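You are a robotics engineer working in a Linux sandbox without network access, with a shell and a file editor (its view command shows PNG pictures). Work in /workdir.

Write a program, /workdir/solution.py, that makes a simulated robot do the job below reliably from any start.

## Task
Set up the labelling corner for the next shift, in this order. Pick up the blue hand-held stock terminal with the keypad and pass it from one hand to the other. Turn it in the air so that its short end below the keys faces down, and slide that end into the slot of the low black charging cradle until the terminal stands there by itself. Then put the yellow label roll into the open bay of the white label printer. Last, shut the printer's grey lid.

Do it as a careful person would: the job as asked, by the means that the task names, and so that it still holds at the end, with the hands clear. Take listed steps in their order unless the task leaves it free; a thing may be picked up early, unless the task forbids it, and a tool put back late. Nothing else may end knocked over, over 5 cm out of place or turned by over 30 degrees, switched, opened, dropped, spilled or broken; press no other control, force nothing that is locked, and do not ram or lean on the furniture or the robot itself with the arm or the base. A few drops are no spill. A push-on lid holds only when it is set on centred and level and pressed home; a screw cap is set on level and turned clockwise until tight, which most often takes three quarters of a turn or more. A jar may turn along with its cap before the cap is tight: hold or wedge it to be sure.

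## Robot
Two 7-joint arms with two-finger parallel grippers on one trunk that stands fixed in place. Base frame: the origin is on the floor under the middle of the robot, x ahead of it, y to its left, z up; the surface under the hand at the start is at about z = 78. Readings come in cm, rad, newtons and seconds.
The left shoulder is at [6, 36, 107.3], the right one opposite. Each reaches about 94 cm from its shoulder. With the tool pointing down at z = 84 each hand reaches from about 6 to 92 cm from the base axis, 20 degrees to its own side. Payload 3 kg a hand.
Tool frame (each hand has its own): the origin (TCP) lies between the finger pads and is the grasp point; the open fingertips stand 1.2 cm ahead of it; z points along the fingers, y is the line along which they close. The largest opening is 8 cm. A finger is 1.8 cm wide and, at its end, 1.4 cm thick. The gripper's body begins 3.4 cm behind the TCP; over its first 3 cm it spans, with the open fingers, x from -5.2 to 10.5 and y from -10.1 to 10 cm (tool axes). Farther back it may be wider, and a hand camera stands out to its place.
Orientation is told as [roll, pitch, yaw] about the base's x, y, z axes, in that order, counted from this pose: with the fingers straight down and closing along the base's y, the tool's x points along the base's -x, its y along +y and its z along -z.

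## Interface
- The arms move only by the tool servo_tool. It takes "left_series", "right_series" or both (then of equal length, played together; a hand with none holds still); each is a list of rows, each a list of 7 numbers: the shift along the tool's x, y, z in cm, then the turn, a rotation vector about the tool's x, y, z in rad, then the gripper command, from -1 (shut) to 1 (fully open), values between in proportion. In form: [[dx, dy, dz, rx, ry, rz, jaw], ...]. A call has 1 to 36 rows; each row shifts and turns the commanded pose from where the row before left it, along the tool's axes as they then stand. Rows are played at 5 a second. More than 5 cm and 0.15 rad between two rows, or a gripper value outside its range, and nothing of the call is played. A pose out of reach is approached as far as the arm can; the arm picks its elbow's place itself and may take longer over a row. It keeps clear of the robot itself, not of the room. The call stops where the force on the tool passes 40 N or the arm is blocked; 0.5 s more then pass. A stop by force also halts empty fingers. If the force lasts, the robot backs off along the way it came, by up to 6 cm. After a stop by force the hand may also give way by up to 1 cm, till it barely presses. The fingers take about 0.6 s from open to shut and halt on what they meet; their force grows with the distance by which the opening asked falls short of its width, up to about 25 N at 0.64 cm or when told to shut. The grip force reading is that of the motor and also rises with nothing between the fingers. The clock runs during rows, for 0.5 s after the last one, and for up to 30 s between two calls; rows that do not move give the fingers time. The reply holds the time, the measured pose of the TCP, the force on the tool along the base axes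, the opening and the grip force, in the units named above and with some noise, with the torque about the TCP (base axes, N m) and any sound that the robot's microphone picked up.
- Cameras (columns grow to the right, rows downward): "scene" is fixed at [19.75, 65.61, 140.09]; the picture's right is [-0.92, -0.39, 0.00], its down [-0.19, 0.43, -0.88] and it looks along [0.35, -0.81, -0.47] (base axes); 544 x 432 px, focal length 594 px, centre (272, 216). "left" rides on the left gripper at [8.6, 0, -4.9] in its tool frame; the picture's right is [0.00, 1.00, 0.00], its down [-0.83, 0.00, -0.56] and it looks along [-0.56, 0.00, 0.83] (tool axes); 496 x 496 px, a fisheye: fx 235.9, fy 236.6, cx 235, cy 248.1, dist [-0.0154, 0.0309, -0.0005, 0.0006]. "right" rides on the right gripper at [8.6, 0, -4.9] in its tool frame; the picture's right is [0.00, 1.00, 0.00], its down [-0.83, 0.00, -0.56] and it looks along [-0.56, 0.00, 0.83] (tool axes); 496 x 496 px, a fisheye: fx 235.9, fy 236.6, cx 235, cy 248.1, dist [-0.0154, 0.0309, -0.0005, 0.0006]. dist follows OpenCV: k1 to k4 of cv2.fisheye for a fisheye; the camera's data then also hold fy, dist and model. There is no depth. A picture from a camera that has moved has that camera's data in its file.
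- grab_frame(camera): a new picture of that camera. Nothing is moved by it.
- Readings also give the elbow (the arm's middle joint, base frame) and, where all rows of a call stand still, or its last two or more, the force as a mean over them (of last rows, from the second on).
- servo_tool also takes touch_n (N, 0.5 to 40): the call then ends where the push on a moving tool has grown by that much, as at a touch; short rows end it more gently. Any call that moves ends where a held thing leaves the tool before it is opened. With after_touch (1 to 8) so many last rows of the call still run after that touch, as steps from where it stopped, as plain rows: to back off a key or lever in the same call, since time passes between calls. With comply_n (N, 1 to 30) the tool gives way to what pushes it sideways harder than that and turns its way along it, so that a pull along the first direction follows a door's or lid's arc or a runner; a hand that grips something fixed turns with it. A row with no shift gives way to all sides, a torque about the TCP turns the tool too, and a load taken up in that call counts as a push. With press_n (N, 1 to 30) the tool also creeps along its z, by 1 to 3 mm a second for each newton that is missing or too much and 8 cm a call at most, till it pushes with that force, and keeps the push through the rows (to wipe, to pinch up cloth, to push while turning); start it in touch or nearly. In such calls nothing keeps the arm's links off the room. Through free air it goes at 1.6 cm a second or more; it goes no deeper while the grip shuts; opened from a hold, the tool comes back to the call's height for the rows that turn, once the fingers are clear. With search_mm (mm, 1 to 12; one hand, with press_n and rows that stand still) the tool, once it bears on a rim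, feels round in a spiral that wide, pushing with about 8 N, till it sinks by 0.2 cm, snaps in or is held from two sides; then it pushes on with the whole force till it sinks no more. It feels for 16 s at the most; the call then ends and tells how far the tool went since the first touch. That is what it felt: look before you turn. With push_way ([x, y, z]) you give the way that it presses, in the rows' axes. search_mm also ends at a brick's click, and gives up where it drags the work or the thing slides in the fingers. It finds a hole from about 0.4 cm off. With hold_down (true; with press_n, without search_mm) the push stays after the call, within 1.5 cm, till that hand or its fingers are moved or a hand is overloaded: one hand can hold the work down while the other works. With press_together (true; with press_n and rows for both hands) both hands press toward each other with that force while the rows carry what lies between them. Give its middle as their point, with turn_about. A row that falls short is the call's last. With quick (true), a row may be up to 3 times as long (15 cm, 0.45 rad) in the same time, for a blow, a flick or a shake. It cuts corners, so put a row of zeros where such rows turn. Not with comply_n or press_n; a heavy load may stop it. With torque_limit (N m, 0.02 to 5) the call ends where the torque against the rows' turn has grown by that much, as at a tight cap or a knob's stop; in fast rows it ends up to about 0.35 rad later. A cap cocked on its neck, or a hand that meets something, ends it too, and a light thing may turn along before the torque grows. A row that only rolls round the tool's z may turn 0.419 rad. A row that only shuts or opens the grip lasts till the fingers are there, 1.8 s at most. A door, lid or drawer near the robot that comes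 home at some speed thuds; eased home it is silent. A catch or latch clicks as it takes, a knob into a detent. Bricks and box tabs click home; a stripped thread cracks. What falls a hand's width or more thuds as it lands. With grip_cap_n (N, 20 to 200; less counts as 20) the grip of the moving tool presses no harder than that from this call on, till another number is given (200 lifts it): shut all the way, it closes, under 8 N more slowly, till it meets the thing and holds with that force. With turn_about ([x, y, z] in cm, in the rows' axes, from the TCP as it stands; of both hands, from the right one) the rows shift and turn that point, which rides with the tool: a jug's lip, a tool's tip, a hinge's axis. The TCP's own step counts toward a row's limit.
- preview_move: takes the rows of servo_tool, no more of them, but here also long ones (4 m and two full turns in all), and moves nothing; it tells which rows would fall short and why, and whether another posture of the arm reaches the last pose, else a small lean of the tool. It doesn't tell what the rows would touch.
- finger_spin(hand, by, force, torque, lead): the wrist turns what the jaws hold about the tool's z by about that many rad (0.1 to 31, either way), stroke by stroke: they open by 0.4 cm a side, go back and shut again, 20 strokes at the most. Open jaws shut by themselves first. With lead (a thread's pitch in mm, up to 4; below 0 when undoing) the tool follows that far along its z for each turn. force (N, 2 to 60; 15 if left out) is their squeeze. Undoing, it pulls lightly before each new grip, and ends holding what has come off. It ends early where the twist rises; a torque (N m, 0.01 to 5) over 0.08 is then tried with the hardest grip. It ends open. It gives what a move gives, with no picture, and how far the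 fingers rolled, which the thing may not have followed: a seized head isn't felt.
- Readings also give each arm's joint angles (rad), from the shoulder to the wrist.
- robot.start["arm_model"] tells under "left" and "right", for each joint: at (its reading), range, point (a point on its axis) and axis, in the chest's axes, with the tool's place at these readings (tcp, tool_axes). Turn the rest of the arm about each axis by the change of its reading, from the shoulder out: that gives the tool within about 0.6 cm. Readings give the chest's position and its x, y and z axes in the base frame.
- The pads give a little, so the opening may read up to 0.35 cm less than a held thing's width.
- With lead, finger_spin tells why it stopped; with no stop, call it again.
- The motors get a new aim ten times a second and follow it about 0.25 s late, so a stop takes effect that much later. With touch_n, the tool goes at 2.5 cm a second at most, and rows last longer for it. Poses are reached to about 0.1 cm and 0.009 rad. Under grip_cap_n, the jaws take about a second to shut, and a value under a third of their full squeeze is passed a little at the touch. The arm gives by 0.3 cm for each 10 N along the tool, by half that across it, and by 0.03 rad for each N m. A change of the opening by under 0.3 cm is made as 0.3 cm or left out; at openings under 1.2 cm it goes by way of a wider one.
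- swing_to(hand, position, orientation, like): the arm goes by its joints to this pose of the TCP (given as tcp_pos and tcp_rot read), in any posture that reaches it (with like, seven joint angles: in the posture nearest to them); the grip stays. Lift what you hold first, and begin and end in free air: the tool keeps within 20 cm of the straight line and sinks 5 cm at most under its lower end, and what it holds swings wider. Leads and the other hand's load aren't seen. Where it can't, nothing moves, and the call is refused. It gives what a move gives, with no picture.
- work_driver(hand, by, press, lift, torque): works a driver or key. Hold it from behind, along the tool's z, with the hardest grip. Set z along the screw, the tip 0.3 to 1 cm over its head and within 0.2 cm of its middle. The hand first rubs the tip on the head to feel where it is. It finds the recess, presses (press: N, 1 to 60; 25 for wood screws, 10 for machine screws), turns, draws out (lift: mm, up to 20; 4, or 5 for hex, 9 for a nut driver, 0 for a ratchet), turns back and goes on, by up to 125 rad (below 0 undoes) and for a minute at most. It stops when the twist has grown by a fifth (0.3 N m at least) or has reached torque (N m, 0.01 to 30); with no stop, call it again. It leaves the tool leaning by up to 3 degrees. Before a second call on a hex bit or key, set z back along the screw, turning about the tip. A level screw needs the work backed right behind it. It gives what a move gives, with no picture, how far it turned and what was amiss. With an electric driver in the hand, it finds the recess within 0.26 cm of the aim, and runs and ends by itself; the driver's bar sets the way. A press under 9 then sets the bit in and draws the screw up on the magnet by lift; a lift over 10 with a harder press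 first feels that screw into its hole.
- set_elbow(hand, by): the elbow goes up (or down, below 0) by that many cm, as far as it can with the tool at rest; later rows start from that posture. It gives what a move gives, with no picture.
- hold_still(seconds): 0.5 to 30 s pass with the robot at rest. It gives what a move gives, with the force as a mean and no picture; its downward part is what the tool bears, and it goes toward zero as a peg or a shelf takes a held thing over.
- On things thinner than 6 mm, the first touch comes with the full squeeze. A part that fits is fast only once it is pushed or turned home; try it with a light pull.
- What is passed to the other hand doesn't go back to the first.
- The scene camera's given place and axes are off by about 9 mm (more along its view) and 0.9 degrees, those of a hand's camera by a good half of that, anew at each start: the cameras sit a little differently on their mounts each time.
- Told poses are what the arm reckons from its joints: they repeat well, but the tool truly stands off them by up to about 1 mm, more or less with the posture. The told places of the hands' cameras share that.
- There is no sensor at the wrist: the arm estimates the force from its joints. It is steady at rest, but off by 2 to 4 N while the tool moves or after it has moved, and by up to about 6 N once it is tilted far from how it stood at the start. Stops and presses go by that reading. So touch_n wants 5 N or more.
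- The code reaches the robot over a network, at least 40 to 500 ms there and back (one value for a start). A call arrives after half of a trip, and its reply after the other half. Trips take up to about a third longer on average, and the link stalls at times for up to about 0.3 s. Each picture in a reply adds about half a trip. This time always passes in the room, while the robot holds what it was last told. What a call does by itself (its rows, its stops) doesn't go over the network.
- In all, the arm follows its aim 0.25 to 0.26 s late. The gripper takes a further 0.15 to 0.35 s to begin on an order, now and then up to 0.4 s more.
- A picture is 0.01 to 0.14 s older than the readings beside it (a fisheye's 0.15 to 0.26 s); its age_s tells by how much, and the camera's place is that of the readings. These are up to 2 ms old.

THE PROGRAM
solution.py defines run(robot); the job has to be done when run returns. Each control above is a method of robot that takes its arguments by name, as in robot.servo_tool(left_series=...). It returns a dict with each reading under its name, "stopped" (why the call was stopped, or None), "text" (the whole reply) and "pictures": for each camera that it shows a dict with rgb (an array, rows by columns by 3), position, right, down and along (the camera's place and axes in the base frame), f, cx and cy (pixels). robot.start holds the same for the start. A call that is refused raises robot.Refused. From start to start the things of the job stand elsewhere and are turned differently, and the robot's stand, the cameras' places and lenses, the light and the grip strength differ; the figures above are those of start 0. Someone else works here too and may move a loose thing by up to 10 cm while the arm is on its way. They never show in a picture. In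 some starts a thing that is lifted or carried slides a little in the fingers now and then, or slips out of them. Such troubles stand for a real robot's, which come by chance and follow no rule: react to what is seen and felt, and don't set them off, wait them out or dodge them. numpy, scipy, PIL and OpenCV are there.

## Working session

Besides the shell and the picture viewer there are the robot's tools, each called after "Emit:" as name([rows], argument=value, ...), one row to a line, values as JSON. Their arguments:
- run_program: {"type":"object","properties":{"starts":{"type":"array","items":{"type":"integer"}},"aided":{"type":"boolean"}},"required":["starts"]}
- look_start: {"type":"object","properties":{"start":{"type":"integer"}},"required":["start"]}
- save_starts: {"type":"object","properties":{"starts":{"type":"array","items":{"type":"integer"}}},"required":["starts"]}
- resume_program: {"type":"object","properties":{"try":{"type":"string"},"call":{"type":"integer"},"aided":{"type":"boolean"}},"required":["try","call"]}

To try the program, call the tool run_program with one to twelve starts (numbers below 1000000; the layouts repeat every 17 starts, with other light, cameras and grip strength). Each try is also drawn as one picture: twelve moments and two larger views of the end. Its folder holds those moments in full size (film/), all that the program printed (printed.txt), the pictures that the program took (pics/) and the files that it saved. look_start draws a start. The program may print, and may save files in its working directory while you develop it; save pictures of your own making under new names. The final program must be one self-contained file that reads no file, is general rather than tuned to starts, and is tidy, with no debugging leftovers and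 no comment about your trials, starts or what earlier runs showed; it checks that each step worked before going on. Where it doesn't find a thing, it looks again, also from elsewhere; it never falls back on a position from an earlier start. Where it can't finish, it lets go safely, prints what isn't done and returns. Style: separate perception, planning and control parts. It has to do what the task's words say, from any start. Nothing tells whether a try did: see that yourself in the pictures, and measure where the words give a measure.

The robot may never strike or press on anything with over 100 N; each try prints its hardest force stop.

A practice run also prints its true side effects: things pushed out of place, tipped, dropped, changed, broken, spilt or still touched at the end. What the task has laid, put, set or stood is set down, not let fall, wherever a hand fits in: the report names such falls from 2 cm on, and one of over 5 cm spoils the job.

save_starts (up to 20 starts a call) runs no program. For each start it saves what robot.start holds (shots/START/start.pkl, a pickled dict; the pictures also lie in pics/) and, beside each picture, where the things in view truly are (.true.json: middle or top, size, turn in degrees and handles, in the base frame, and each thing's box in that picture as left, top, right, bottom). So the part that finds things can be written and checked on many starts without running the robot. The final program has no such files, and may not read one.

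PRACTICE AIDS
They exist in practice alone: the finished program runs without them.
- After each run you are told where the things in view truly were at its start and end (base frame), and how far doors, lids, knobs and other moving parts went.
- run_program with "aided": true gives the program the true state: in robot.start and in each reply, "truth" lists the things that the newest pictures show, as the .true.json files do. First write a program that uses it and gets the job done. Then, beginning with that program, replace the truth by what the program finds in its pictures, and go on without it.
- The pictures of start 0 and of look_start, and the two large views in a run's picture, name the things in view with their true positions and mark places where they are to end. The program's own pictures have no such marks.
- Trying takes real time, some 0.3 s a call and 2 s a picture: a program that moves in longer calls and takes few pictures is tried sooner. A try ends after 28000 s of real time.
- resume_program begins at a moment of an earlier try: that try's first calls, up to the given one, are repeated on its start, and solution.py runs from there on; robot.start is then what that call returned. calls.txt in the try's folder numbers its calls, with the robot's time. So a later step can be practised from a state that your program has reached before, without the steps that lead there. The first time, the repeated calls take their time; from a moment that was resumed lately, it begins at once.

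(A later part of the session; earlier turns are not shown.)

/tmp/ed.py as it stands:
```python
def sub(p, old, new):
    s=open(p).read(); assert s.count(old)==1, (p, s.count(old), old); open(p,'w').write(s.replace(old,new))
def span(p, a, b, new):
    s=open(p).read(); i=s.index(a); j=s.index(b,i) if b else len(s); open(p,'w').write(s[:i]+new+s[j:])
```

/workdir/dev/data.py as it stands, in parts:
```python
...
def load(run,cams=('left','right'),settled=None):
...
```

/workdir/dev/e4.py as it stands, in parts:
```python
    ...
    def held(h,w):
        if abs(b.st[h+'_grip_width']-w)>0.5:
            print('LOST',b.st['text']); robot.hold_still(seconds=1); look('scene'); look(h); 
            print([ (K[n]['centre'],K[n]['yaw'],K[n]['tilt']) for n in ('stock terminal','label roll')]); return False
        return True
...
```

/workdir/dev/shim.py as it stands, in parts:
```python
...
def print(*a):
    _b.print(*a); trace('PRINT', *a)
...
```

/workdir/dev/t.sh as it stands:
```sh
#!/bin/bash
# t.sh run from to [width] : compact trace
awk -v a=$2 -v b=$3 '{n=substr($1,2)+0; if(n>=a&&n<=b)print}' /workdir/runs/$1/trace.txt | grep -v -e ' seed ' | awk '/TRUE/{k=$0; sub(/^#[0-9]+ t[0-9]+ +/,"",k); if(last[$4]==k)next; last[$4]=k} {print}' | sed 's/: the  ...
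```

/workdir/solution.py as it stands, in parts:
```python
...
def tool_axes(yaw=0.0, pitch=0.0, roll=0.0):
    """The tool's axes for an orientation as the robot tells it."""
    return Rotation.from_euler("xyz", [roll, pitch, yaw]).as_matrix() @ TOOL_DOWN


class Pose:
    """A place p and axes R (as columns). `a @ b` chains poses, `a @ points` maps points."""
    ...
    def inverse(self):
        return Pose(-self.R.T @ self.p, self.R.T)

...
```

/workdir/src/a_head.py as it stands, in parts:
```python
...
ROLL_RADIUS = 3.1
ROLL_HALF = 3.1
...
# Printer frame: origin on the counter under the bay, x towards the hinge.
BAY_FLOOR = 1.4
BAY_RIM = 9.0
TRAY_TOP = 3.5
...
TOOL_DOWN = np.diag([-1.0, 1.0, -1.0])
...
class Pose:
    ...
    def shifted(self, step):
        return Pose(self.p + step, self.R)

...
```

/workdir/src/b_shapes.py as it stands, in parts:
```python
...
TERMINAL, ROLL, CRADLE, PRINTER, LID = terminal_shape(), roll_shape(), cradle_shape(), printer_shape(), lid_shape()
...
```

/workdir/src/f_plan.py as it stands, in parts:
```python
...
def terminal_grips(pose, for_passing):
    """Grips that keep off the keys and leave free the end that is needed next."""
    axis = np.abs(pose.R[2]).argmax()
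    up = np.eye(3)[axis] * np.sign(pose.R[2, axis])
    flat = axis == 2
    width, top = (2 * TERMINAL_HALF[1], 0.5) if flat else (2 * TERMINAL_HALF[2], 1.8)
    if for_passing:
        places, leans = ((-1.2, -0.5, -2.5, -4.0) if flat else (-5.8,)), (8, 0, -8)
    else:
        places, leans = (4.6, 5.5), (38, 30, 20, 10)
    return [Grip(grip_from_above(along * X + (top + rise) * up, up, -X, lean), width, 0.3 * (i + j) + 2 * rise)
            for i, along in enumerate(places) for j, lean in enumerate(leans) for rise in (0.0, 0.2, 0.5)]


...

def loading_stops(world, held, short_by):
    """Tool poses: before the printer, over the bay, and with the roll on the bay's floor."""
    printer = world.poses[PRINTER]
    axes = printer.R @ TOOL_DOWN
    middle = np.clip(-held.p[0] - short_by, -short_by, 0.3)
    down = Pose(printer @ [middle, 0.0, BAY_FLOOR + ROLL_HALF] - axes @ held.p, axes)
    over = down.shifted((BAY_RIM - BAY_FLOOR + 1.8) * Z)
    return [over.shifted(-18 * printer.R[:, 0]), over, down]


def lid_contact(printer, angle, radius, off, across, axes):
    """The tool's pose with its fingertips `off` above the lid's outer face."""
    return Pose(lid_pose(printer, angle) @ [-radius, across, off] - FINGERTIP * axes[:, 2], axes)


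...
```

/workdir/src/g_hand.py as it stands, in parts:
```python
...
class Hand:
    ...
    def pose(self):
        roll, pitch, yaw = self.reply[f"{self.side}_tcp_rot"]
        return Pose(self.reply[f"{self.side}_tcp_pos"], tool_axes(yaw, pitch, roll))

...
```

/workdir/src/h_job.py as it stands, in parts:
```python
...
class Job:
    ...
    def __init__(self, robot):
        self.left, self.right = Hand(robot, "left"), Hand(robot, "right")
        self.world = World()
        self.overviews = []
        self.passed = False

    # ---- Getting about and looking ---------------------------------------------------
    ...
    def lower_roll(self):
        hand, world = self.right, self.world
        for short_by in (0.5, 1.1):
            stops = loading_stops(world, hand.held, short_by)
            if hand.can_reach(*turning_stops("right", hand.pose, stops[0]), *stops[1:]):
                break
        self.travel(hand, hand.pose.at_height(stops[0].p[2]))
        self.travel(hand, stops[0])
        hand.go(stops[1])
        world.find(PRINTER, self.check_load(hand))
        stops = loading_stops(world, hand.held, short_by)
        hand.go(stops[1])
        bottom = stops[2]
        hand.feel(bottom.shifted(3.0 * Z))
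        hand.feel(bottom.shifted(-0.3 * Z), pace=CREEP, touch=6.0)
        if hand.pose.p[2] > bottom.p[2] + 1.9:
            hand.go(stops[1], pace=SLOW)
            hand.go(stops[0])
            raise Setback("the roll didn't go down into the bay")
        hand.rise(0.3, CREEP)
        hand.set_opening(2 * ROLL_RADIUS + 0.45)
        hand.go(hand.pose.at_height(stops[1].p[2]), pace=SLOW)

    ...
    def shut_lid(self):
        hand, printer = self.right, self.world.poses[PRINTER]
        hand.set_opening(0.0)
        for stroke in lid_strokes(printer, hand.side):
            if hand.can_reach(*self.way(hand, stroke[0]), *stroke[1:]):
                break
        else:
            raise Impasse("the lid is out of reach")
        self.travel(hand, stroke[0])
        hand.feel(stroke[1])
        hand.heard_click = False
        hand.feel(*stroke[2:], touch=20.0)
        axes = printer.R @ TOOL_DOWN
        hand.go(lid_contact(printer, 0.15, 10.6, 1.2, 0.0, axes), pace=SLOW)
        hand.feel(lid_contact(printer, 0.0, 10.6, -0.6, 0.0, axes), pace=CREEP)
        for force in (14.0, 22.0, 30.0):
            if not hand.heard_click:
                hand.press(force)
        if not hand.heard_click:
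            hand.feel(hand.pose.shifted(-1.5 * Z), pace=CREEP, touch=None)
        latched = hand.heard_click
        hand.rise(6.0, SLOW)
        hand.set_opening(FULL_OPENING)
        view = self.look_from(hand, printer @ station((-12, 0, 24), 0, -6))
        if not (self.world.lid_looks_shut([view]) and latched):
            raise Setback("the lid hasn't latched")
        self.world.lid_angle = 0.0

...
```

```bash
cd /workdir; for r in runs/00[6-9]* runs/010*; do echo $r; grep -E "play left [0-9]+ <4[0-9.]+ [0-9.-]+ 9[0-9.]+\|.*touch_n" $r/trace.txt | cut -c1-230; grep -E "in hand terminal 2" $r/trace.txt | head -1; done; grep -E '^#(49|50|51) ' runs/010_start4/trace.txt; python - <<'E'
import pickle
log=pickle.load(open('/workdir/runs/010_start4/calls.pkl','rb'))
print(log[49][2]['text'])
print(log[50][2]['text'])
print(log[116][2]['text'])
E
```

```text
runs/006_start0
runs/007_start13
#50 t71 play left 6 <42.04 4.95 96.14|-65.8 0.1 -0.7> {'touch_n': 8.0} err [ 0.06 -0.07  0.05] w 5.40 F [-1.7  0.3  0.5]  
runs/007_start15
#50 t75 play left 6 <41.98 4.84 96.03|-66.0 0.2 -0.3> {'touch_n': 8.0} err [0.05 0.24 0.18] w 5.40 F [-1.5  9.7  5.3]  
runs/007_start2
#50 t63 play left 6 <41.95 4.84 96.27|-64.1 -0.8 -0.1> {'touch_n': 8.0} err [-0.05  0.04 -0.01] w 5.40 F [ 1.8  0.2 -1.7]  
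runs/007_start5
#50 t70 play left 6 <42.09 4.79 96.36|-64.7 0.4 -0.3> {'touch_n': 8.0} err [0.05 0.38 0.21] w 5.40 F [-0.1 -0.5  0.8] stopped in row 6 (left hand): the force on the tool changed by as much as w 
runs/008_start13
#50 t76 play left 6 <42.00 4.87 96.05|-65.7 -0.1 0.1> {'touch_n': 8.0} err [0.03 0.01 0.04] w 5.40 F [-0.4  0.  -0.2]  
runs/008_start15
#51 t78 play left 6 <41.99 4.72 96.18|-64.4 -0.2 -0.1> {'touch_n': 8.0} err [0.01 0.01 0.03] w 5.40 F [-0.2  4.4  1.6]  
#68 t104 in hand terminal 2 0.87 [-0.11  0.07  0.    0.    0.   -0.01]
runs/008_start8
#50 t65 play left 6 <41.98 0.78 96.11|-65.4 -0.3 -0.4> {'touch_n': 8.0} err [ 0.04  0.04 -0.03] w 5.40 F [0.6 1.  2.6]  
#68 t87 in hand terminal 2 0.96 [-0.11  0.03  0.    0.    0.   -0.  ]
runs/009_start8
runs/010_start11
#49 t78 play left 7 <42.00 -3.31 91.09|-65.2 0.2 0.3> {'touch_n': 8.0} err [-0.05  0.04  0.04] w 5.39 F [-0.5  1.2 -1.6]  
#65 t104 in hand terminal 2 0.98 [-0.17  0.07  0.    0.    0.   -0.  ]
runs/010_start4
#49 t65 play left 7 <42.04 0.76 91.26|-64.9 0.1 -0.2> {'touch_n': 8.0} err [0.09 0.37 0.2 ] w 5.39 F [ 0.6 -1.  -0.2] stopped in row 7 (left hand): the force on the tool changed by as much as w 
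#65 t88 in hand terminal 2 0.86 [-0.83 -0.08  0.    0.    0.    0.  ]
runs/010_start8
#65 t84 in hand terminal 2 0.97 [-0.69  0.03  0.    0.    0.   -0.01]
#49 t65    TRUE stock terminal [42.1, -4.2, 89.0] 0.00 65
#49 t65    TRUE label roll [28.6, -30.9, 81.1] 17.00 0
#49 t65 play left 7 <42.04 0.76 91.26|-64.9 0.1 -0.2> {'touch_n': 8.0} err [0.09 0.37 0.2 ] w 5.39 F [ 0.6 -1.  -0.2] stopped in row 7 (left hand): the force on the tool changed by as much as w 
#50 t67    TRUE stock terminal [42.1, -4.2, 89.0] 0.00 65
#50 t67    TRUE label roll [28.6, -30.9, 81.1] 17.00 0
#50 t67 play left 4 <42.13 1.13 91.46|-65.1 0.0 -0.3>  err [0. 0. 0.] w 2.39 F [ 0.2 -1.4 -0.2]  
#51 t69    TRUE stock terminal [42.1, -4.2, 88.9] 0.00 65
#51 t69    TRUE label roll [28.6, -30.9, 81.1] 17.00 0
#51 t69 play right 4 <42.02 -5.10 88.92|0.1 -17.0 89.8>  err [ 0.06 -0.23 -0.12] w 8.00 F [ 0.3  0.1 -0.2]  
t: 65.4
left_tcp_pos: [42.13, 1.13, 91.46]
left_tcp_rot: [-1.136, 0.0, -0.005]
left_force: [0.6, -1.0, -0.2]
left_ft_torque: [0.17, -0.2, 0.07]
left_grip_width: 5.39
left_grasp_force: 0.0
left_joint angles: [0.707, 0.136, -0.164, 2.532, 1.854, 0.962, -1.058]
left_elbow: [16.32, 29.0, 137.5]
right_tcp_pos: [42.06, -5.34, 88.78]
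right_tcp_rot: [0.003, -0.307, 1.564]
right_force: [-0.2, -0.2, -2.2]
right_ft_torque: [-0.28, 0.04, -0.01]
right_grip_width: 7.01
right_grasp_force: 29.5
right_joint angles: [-0.021, 0.098, 0.721, 2.585, 0.548, 0.333, -1.381]
right_elbow: [15.41, -30.8, 138.1]
left joints allow a turn about the tool's z of: [2.443, -3.142]
chest position: [-0.01, 0.01, 107.3]
chest axes: [[1.0, 0.0, 0.0], [0.0, 1.0, -0.0001], [0.0, 0.0001, 1.0]]
stopped in row 7 (left hand): the force on the tool changed by as much as was asked (hand on the other arm); the commanded pose now lies on the row's line, as far along as the tool got
t: 67.2
left_tcp_pos: [42.13, 1.13, 91.46]
left_tcp_rot: [-1.136, 0.002, -0.005]
left_force: [0.2, -1.4, -0.2]
left_mean force: [0.34, -1.72, -0.19]
left_ft_torque: [0.04, -0.31, -0.05]
left_grip_width: 2.39
left_grasp_force: 29.4
left_joint angles: [0.707, 0.136, -0.164, 2.532, 1.854, 0.962, -1.056]
left_elbow: [16.32, 29.0, 137.5]
right_tcp_pos: [42.08, -5.33, 88.8]
right_tcp_rot: [0.003, -0.307, 1.562]
right_force: [0.1, -0.5, -1.8]
right_mean force: [0.03, 0.04, -2.31]
right_ft_torque: [0.04, 0.16, 0.07]
right_grip_width: 7.01
right_grasp_force: 28.7
right_joint angles: [-0.021, 0.098, 0.721, 2.583, 0.55, 0.333, -1.381]
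right_elbow: [15.41, -30.8, 138.1]
left joints allow a turn about the tool's z of: [2.443, -3.142]
chest position: [-0.01, -0.0, 107.3]
chest axes: [[1.0, 0.0, 0.0], [0.0, 1.0, 0.0], [0.0, 0.0, 1.0]]
t: 164.6
left_tcp_pos: [44.09, 36.04, 111.96]
left_tcp_rot: [-0.002, -0.003, -0.356]
left_force: [-0.6, -1.5, 0.9]
left_ft_torque: [0.1, -0.16, 0.09]
left_grip_width: 5.21
left_grasp_force: 0.0
left_joint angles: [0.408, -0.592, -0.351, 2.482, -0.204, 1.227, -0.175]
left_elbow: [-3.19, 42.99, 137.8]
right_tcp_pos: [64.78, -0.97, 89.21]
right_tcp_rot: [0.002, 0.003, 0.0]
right_force: [0.2, -1.2, -0.4]
right_ft_torque: [0.08, -0.05, -0.13]
right_grip_width: 0.0
right_grasp_force: 20.9
right_joint angles: [-1.96, -0.806, 2.342, 1.62, 0.663, 1.007, 0.168]
right_elbow: [21.6, -13.5, 125.01]
right joints allow a turn about the tool's z of: [2.094, -4.014]
chest position: [-0.02, -0.01, 107.3]
chest axes: [[1.0, 0.0, 0.0001], [0.0, 1.0, 0.0001], [-0.0001, -0.0001, 1.0]]
heard: click
stopped in row 12 (right hand): the force on the tool changed by as much as was asked; the commanded pose now lies on the row's line, as far along as the tool got
```

View /workdir/runs/010_start4/film.png

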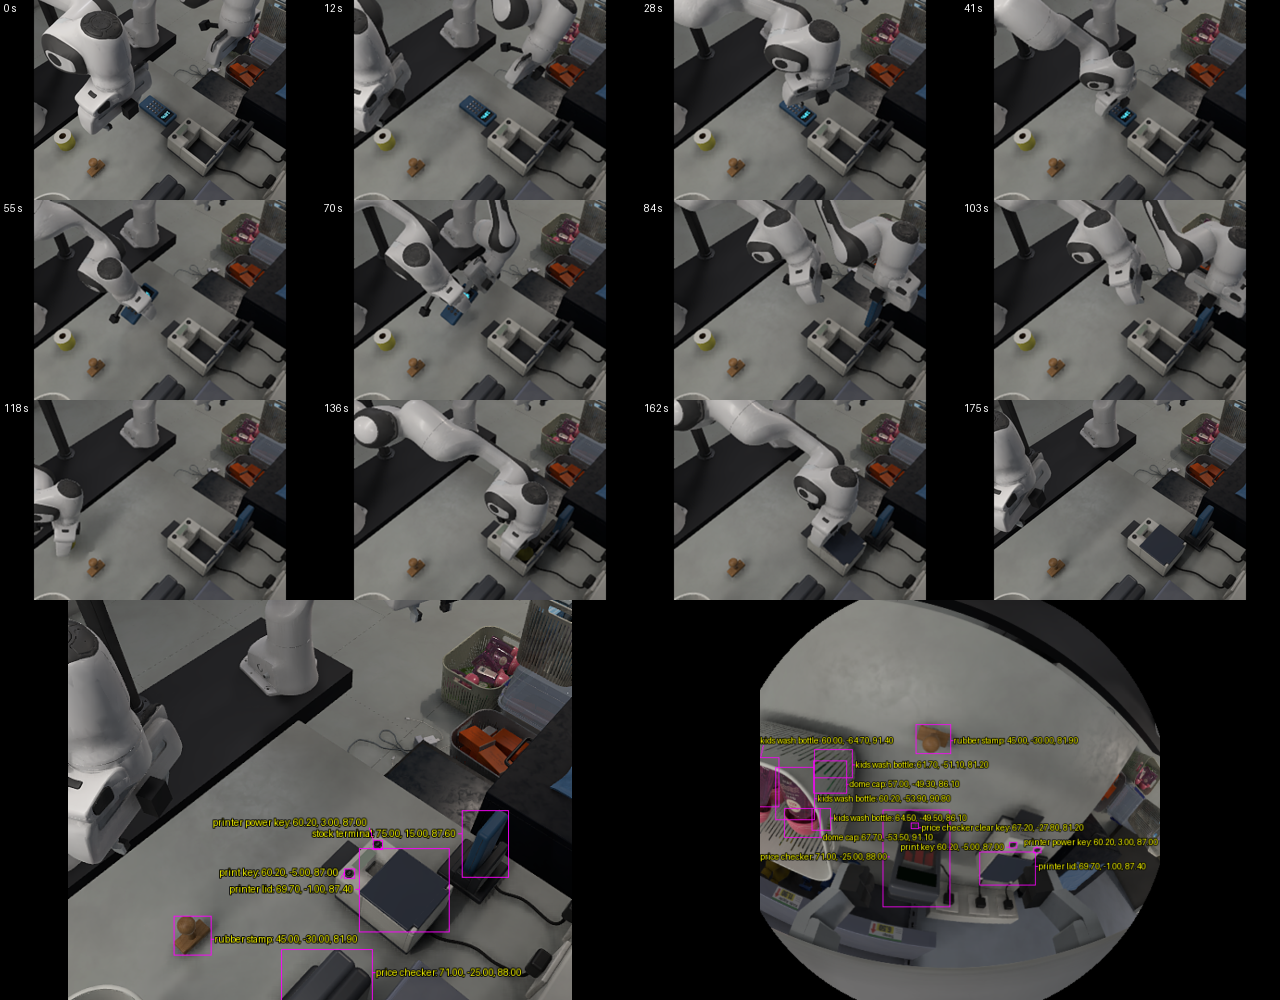

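```bash
cd /workdir; cat > /tmp/a.py <<'E'
import pickle,glob,numpy as np,sys
sys.path.insert(0,'/workdir')
from solution import Pose,tool_axes
np.set_printoptions(precision=2,suppress=True,linewidth=200)
def tcp(r,s):
    a,b,c=r[s+'_tcp_rot']; return Pose(r[s+'_tcp_pos'],tool_axes(c,b,a))
for run in sorted(glob.glob('runs/0*')):
    try: log=pickle.load(open(run+'/calls.pkl','rb'))
    except Exception: continue
    for i,(n,kw,r) in enumerate(log):
        if n=='servo_tool' and 'left_series' in kw and 'touch_n' in kw and isinstance(r,dict) and 6.5<r['right_grip_width']<7.3:
            rel=tcp(r,'right').inverse()@tcp(r,'left')
            print(run[5:],i,rel.p,rel.R[:,2],'wL',r['left_grip_width'],'F',np.array(r['left_force']),'qR',np.array(r['right_joint angles'])[4:],(r['stopped'] or '')[75:115])
E
python /tmp/a.py; dev/t.sh 010_start8 33 66 150 | grep -v preview
```

```text
006_start0 73 [-6.35 -0.07 -0.43] [0.99 0.01 0.13] wL 5.39 F [-0.5  5.9  0.7] qR [ 0.55  0.41 -1.11] 
007_start13 50 [-6.3  -0.03 -0.46] [0.99 0.01 0.13] wL 5.4 F [-1.7  0.3  0.5] qR [ 0.45  0.47 -1.2 ] 
007_start15 50 [-6.81 -0.01 -0.56] [ 0.99 -0.    0.12] wL 5.4 F [-1.5  9.7  5.3] qR [ 0.46  0.47 -1.22] 
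007_start2 50 [-6.24  0.12 -0.41] [ 0.99 -0.    0.13] wL 5.4 F [ 1.8  0.2 -1.7] qR [ 0.51  0.45 -1.25] 
007_start5 50 [-6.92 -0.04 -0.61] [ 0.99 -0.    0.13] wL 5.4 F [-0.1 -0.5  0.8] qR [ 0.5   0.47 -1.24] as asked (hand on the other arm); the co
008_start13 50 [-6.3  -0.03 -0.39] [0.99 0.   0.12] wL 5.4 F [-0.4  0.  -0.2] qR [ 0.47  0.47 -1.23] 
008_start15 51 [-6.42 -0.02 -0.37] [0.99 0.   0.14] wL 5.4 F [-0.2  4.4  1.6] qR [ 0.51  0.46 -1.26] 
008_start8 50 [-6.36 -0.05 -0.44] [ 0.99 -0.    0.13] wL 5.4 F [0.6 1.  2.6] qR [ 0.55  0.49 -1.34] 
010_start11 49 [-6.51  0.05  0.1 ] [0.99 0.   0.13] wL 5.39 F [-0.5  1.2 -1.6] qR [ 0.66  0.4  -1.54] 
010_start4 49 [-6.98 -0.02 -0.6 ] [ 0.99 -0.    0.13] wL 5.39 F [ 0.6 -1.  -0.2] qR [ 0.55  0.33 -1.38] as asked (hand on the other arm); the co
010_start8 49 [-6.96 -0.1  -0.66] [ 0.99 -0.    0.13] wL 5.4 F [2.5 1.1 1. ] qR [ 0.72  0.26 -1.32] as asked (hand on the other arm); the co
#33 t44 TRUE stock terminal [44.8, -2.0, 79.2] -90.00 90
#33 t44 TRUE label roll [24.5, -24.2, 81.1] 129.00 0
#33 t44 play right 4 <43.52 -1.96 79.57|0.3 8.0 0.2> err [ 0.02 -0.01 0.01] w 6.99 F [ 0.9 -1.1 2.3] 
#35 t45 TRUE stock terminal [44.7, -2.0, 79.2] -90.00 90
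#35 t45 in hand terminal 1 0.92 [-0.02 0. 0.13 0. 0. 0. ]
#36 t46 TRUE stock terminal [44.7, -2.0, 85.2] -90.00 90
#36 t46 play right 3 <43.53 -1.97 85.58|0.3 7.9 0.1> err [-0.07 -0.05 0.01] w 6.99 F [ 0.7 -0.7 -1.5] 
#37 t48 play left 4 <43.93 35.93 111.91|0.0 -0.1 -19.9> err [ 0.03 -0.02 0.03] w 5.40 F [-0.5 1.1 0.1] 
#39 t52 TRUE stock terminal [34.1, 0.1, 88.9] -1.00 65
#39 t52 play right 17 <34.00 -1.22 88.84|0.0 -17.1 90.0> err [ 0.05 0.09 -0.05] w 6.99 F [ 2.2 0.4 -0.8] 
#41 t53 TRUE stock terminal [34.1, 0.1, 89.0] 0.00 65
#42 t53 in hand terminal 1 0.86 [-0. 0. 0.02 0. -0. 0. ]
#43 t56 play left 11 <34.02 12.86 95.03|-64.7 0.1 0.2> err [-0.11 -0.01 0.09] w 5.40 F [ 1.9 -0.7 0.1] 
#45 t57 in hand terminal 1 0.91 [-0. 0. -0.01 0. 0. 0. ]
#46 t58 play left 2 <34.03 8.91 93.12|-64.9 0.1 0.2> err [ 0.04 0.01 -0.04] w 5.40 F [1.2 1.8 1.5] 
#48 t60 in hand terminal 1 0.91 [ 0. 0. 0. 0. -0. 0.]
#49 t63 TRUE stock terminal [34.1, -0.1, 88.8] 0.00 65
#49 t63 play left 7 <34.04 4.74 91.17|-64.8 0.1 0.2> {'touch_n': 8.0} err [0.1 0.33 0.15] w 5.40 F [2.5 1.1 1. ] stopped in row 7 (left hand)
#50 t64 TRUE stock terminal [34.1, -0.1, 88.8] 0.00 64
#50 t64 play left 4 <34.14 5.07 91.32|-65.2 0.3 0.2> err [-0.09 0.02 -0.03] w 2.41 F [ 0.8 0.1 -0.4] 
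#51 t66 play right 4 <34.05 -1.14 88.81|0.1 -17.3 90.1> err [ 0.01 -0.23 -0.17] w 7.99 F [1.4 0.2 1.5] 
#52 t68 play right 4 <34.10 -3.78 96.27|0.4 -17.5 89.7> err [-0.09 0.03 -0.08] w 7.99 F [ 0.9 -0.1 1.5] 
#53 t70 play right 10 <42.00 -28.00 112.00|0.0 0.0 20.0> err [ 0.11 -0.09 0.04] w 7.99 F [ 0.9 -2.2 2.7] 
#55 t75 TRUE stock terminal [52.9, 9.9, 89.4] -90.00 0
#55 t75 play left 20 <52.92 10.01 95.12|0.0 0.0 -90.0> err [-0.03 -0.01 0.04] w 2.41 F [-1.2 -0.6 -2.5] 
#57 t76 follow cradle 1 0.85 <75.14 9.85 77.93|0.0 0 0>
#58 t78 TRUE stock terminal [71.2, 9.8, 93.4] -90.00 0
#58 t78 play left 9 <71.14 9.85 99.13|0.0 0.0 -90.0> err [ 0.04 0.07 -0.03] w 2.41 F [-0.4 -0.3 -1.9] 
#59 t78 TRUE stock terminal [71.2, 9.9, 93.4] -90.00 0
#60 t81 TRUE stock terminal [71.1, 9.9, 93.4] -90.00 0
#60 t81 play right 9 <56.12 -2.14 103.92|0 -28.0 32.0> err [-0.2 0.17 0.01] w 7.99 F [ 0.6 -0.6 0.8] 
#61 t82 play right 1 <56.12 -2.14 103.92|0 -28.0 32.0> err [ 0.12 -0.04 -0.08] w 7.99 F [-0.6 -0.7 0. ] 
#62 t83 TRUE stock terminal [71.2, 9.9, 93.4] -90.00 0
#65 t84 in hand terminal 2 0.97 [-0.69 0.03 0. 0. 0. -0.01]
#65 t84 follow cradle 2 0.71 <75.11 9.99 77.92|0.0 0 -0.1>
#66 t86 TRUE stock terminal [74.3, 9.8, 92.5] -90.00 0
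#66 t86 play left 6 <74.30 10.01 98.21|0.0 -0.5 -90.1> err [ 0.03 -0.11 -0.02] w 2.41 F [-1.1 -1.5 -2.8] 
```

View /workdir/runs/010_start4/film/05_70s.png

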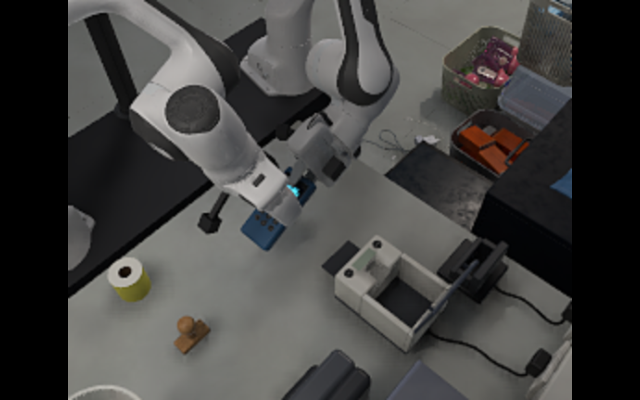

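```bash
cd /workdir; python - <<'E'
import pickle,numpy as np
log=pickle.load(open('/workdir/runs/010_start4/calls.pkl','rb'))
m=log[0][2]['arm_model']['right']
print(m.keys() if isinstance(m,dict) else type(m))
print(m)
E
cat runs/010_start4/printed.txt | head -40
```

```text
dict_keys(['at', 'range', 'point', 'axis', 'slides', 'tcp', 'tool_axes'])
{'at': [0.20909, -0.16214, 0.09687, 2.09858, 0.01623, 1.20532, 0.2974], 'range': [[-2.86234, 2.86234], [-1.72788, 1.72788], [-2.86234, 2.86234], [0.10472, 3.03687], [-2.86234, 2.86234], [-0.57596, 3.12414], [-3.64774, 2.07694]], 'point': [[6.0, -36.0, 0.0], [6.0, -36.0, 0.0], [1.01, -37.06, 31.19], [8.77, -34.6, 32.51], [45.82, -23.04, 26.46], [45.82, -23.04, 26.46], [54.22, -20.46, 15.75]], 'axis': [[0.0, 0.0, 1.0], [-0.2076, 0.9782, 0.0], [-0.1579, -0.0335, 0.9869], [-0.3, 0.9538, -0.0156], [0.8923, 0.2748, -0.3581], [-0.2944, 0.9557, -0.0004], [-0.0006, -0.0007, -1.0]], 'slides': [False, False, False, False, False, False, False], 'tcp': [54.22, -20.47, 5.75], 'tool_axes': [[-1.0, -0.0014, 0.0006], [-0.0014, 1.0, -0.0007], [-0.0006, -0.0007, -1.0]]}
Done: the terminal stands in its cradle, the roll is in the printer and the lid is shut.
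```

```bash
cd /workdir; rm dev/fault.py; cat > /tmp/e.py <<'E'
exec(open('/tmp/ed.py').read())
sub('src/f_plan.py', "if flat else (-5.8,)), (8, 0, -8)", "if flat else (-5.8,)), (0, -8)")
span('src/f_plan.py', "def loading_stops", "def lid_contact", '''def loading_stops(world, held, short_by):
    """Tool poses: before the printer, over the bay, and with the roll on the bay's floor."""
    printer = world.poses[PRINTER]
    axes = printer.R @ TOOL_DOWN
    core = np.abs(held.R[:, 2]).clip(0, 1)
    length, _, height = ROLL_HALF * core + ROLL_RADIUS * np.sqrt(1 - core ** 2)
    middle = -min(short_by, BAY_HALF - length - 0.35)
    down = Pose(printer @ [middle, 0.0, BAY_FLOOR + height] - axes @ held.p, axes)
    over = down.shifted((BAY_RIM - BAY_FLOOR + 1.8) * Z)
    return [over.shifted(-18 * printer.R[:, 0]), over, down]


''')
sub('src/a_head.py', "BAY_FLOOR = 1.4\n", "BAY_HALF = 4.85\nBAY_FLOOR = 1.4\n")
sub('src/h_job.py', "if hand.pose.p[2] > bottom.p[2] + 1.9:", "if hand.pose.p[2] > bottom.p[2] + 1.7:")
sub('src/h_job.py', "        self.passed = False\n", "        self.passed = self.latched = False\n")
sub('src/h_job.py', "        hand.heard_click = False\n", "        hand.heard_click = self.latched\n")
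sub('src/h_job.py', "        latched = hand.heard_click\n", "        self.latched = hand.heard_click\n")
sub('src/h_job.py', "([view]) and latched):", "([view]) and self.latched):")
E
python /tmp/e.py; ./build.sh dev; grep -h -E "touch_n': 6.0" runs/00[6-9]*/trace.txt runs/010*/trace.txt | cut -c1-170
```

```text
1629 solution.py
#124 t139 play right 14 <69.23 -1.08 84.58|0.0 -0.1 -0.1> {'touch_n': 6.0} err [0.06 0.03 1.32] w 6.03 F [0.  1.6 0.5] stopped in row 11 (right hand): the force on the to
#98 t145 play right 13 <74.33 3.97 84.60|-0.0 -0.1 -0.1> {'touch_n': 6.0} err [ 0.05 -0.01  1.36] w 6.17 F [-0.8 -0.6  1.1] stopped in row 10 (right hand): the force on t
#98 t128 play right 14 <69.20 -1.04 84.56|0.0 -0.1 -0.0> {'touch_n': 6.0} err [ 0.09 -0.06  1.23] w 5.96 F [0.  0.2 1.4] stopped in row 11 (right hand): the force on the 
#99 t141 play right 14 <69.43 -1.01 84.58|0.1 -0.0 0.1> {'touch_n': 6.0} err [-0.04  0.01  1.36] w 6.10 F [ 1.   0.4 -0.9] stopped in row 11 (right hand): the force on th
#106 t160 play right 14 <74.35 4.08 84.71|0.0 -0.1 -0.1> {'touch_n': 6.0} err [ 0.04 -0.02  1.31] w 6.16 F [-2.1  0.2  0.1] stopped in row 11 (right hand): the force on t
#103 t162 play right 14 <69.32 -0.95 84.73|0.0 -0.0 -0.1> {'touch_n': 6.0} err [-0.04 -0.03  1.34] w 6.19 F [ 1.1 -1.3  0.6] stopped in row 10 (right hand): the force on 
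#103 t139 play right 14 <69.18 -1.01 84.50|0.0 -0.1 -0.1> {'touch_n': 6.0} err [-0.01  0.02  1.42] w 6.17 F [-0.9 -0.3  1.1] stopped in row 11 (right hand): the force on 
#103 t133 play right 14 <69.21 -5.92 84.49|0.1 -0.1 -0.3> {'touch_n': 6.0} err [-0.06 -0.04  1.54] w 6.14 F [1.5 0.5 2. ] stopped in row 10 (right hand): the force on the
```

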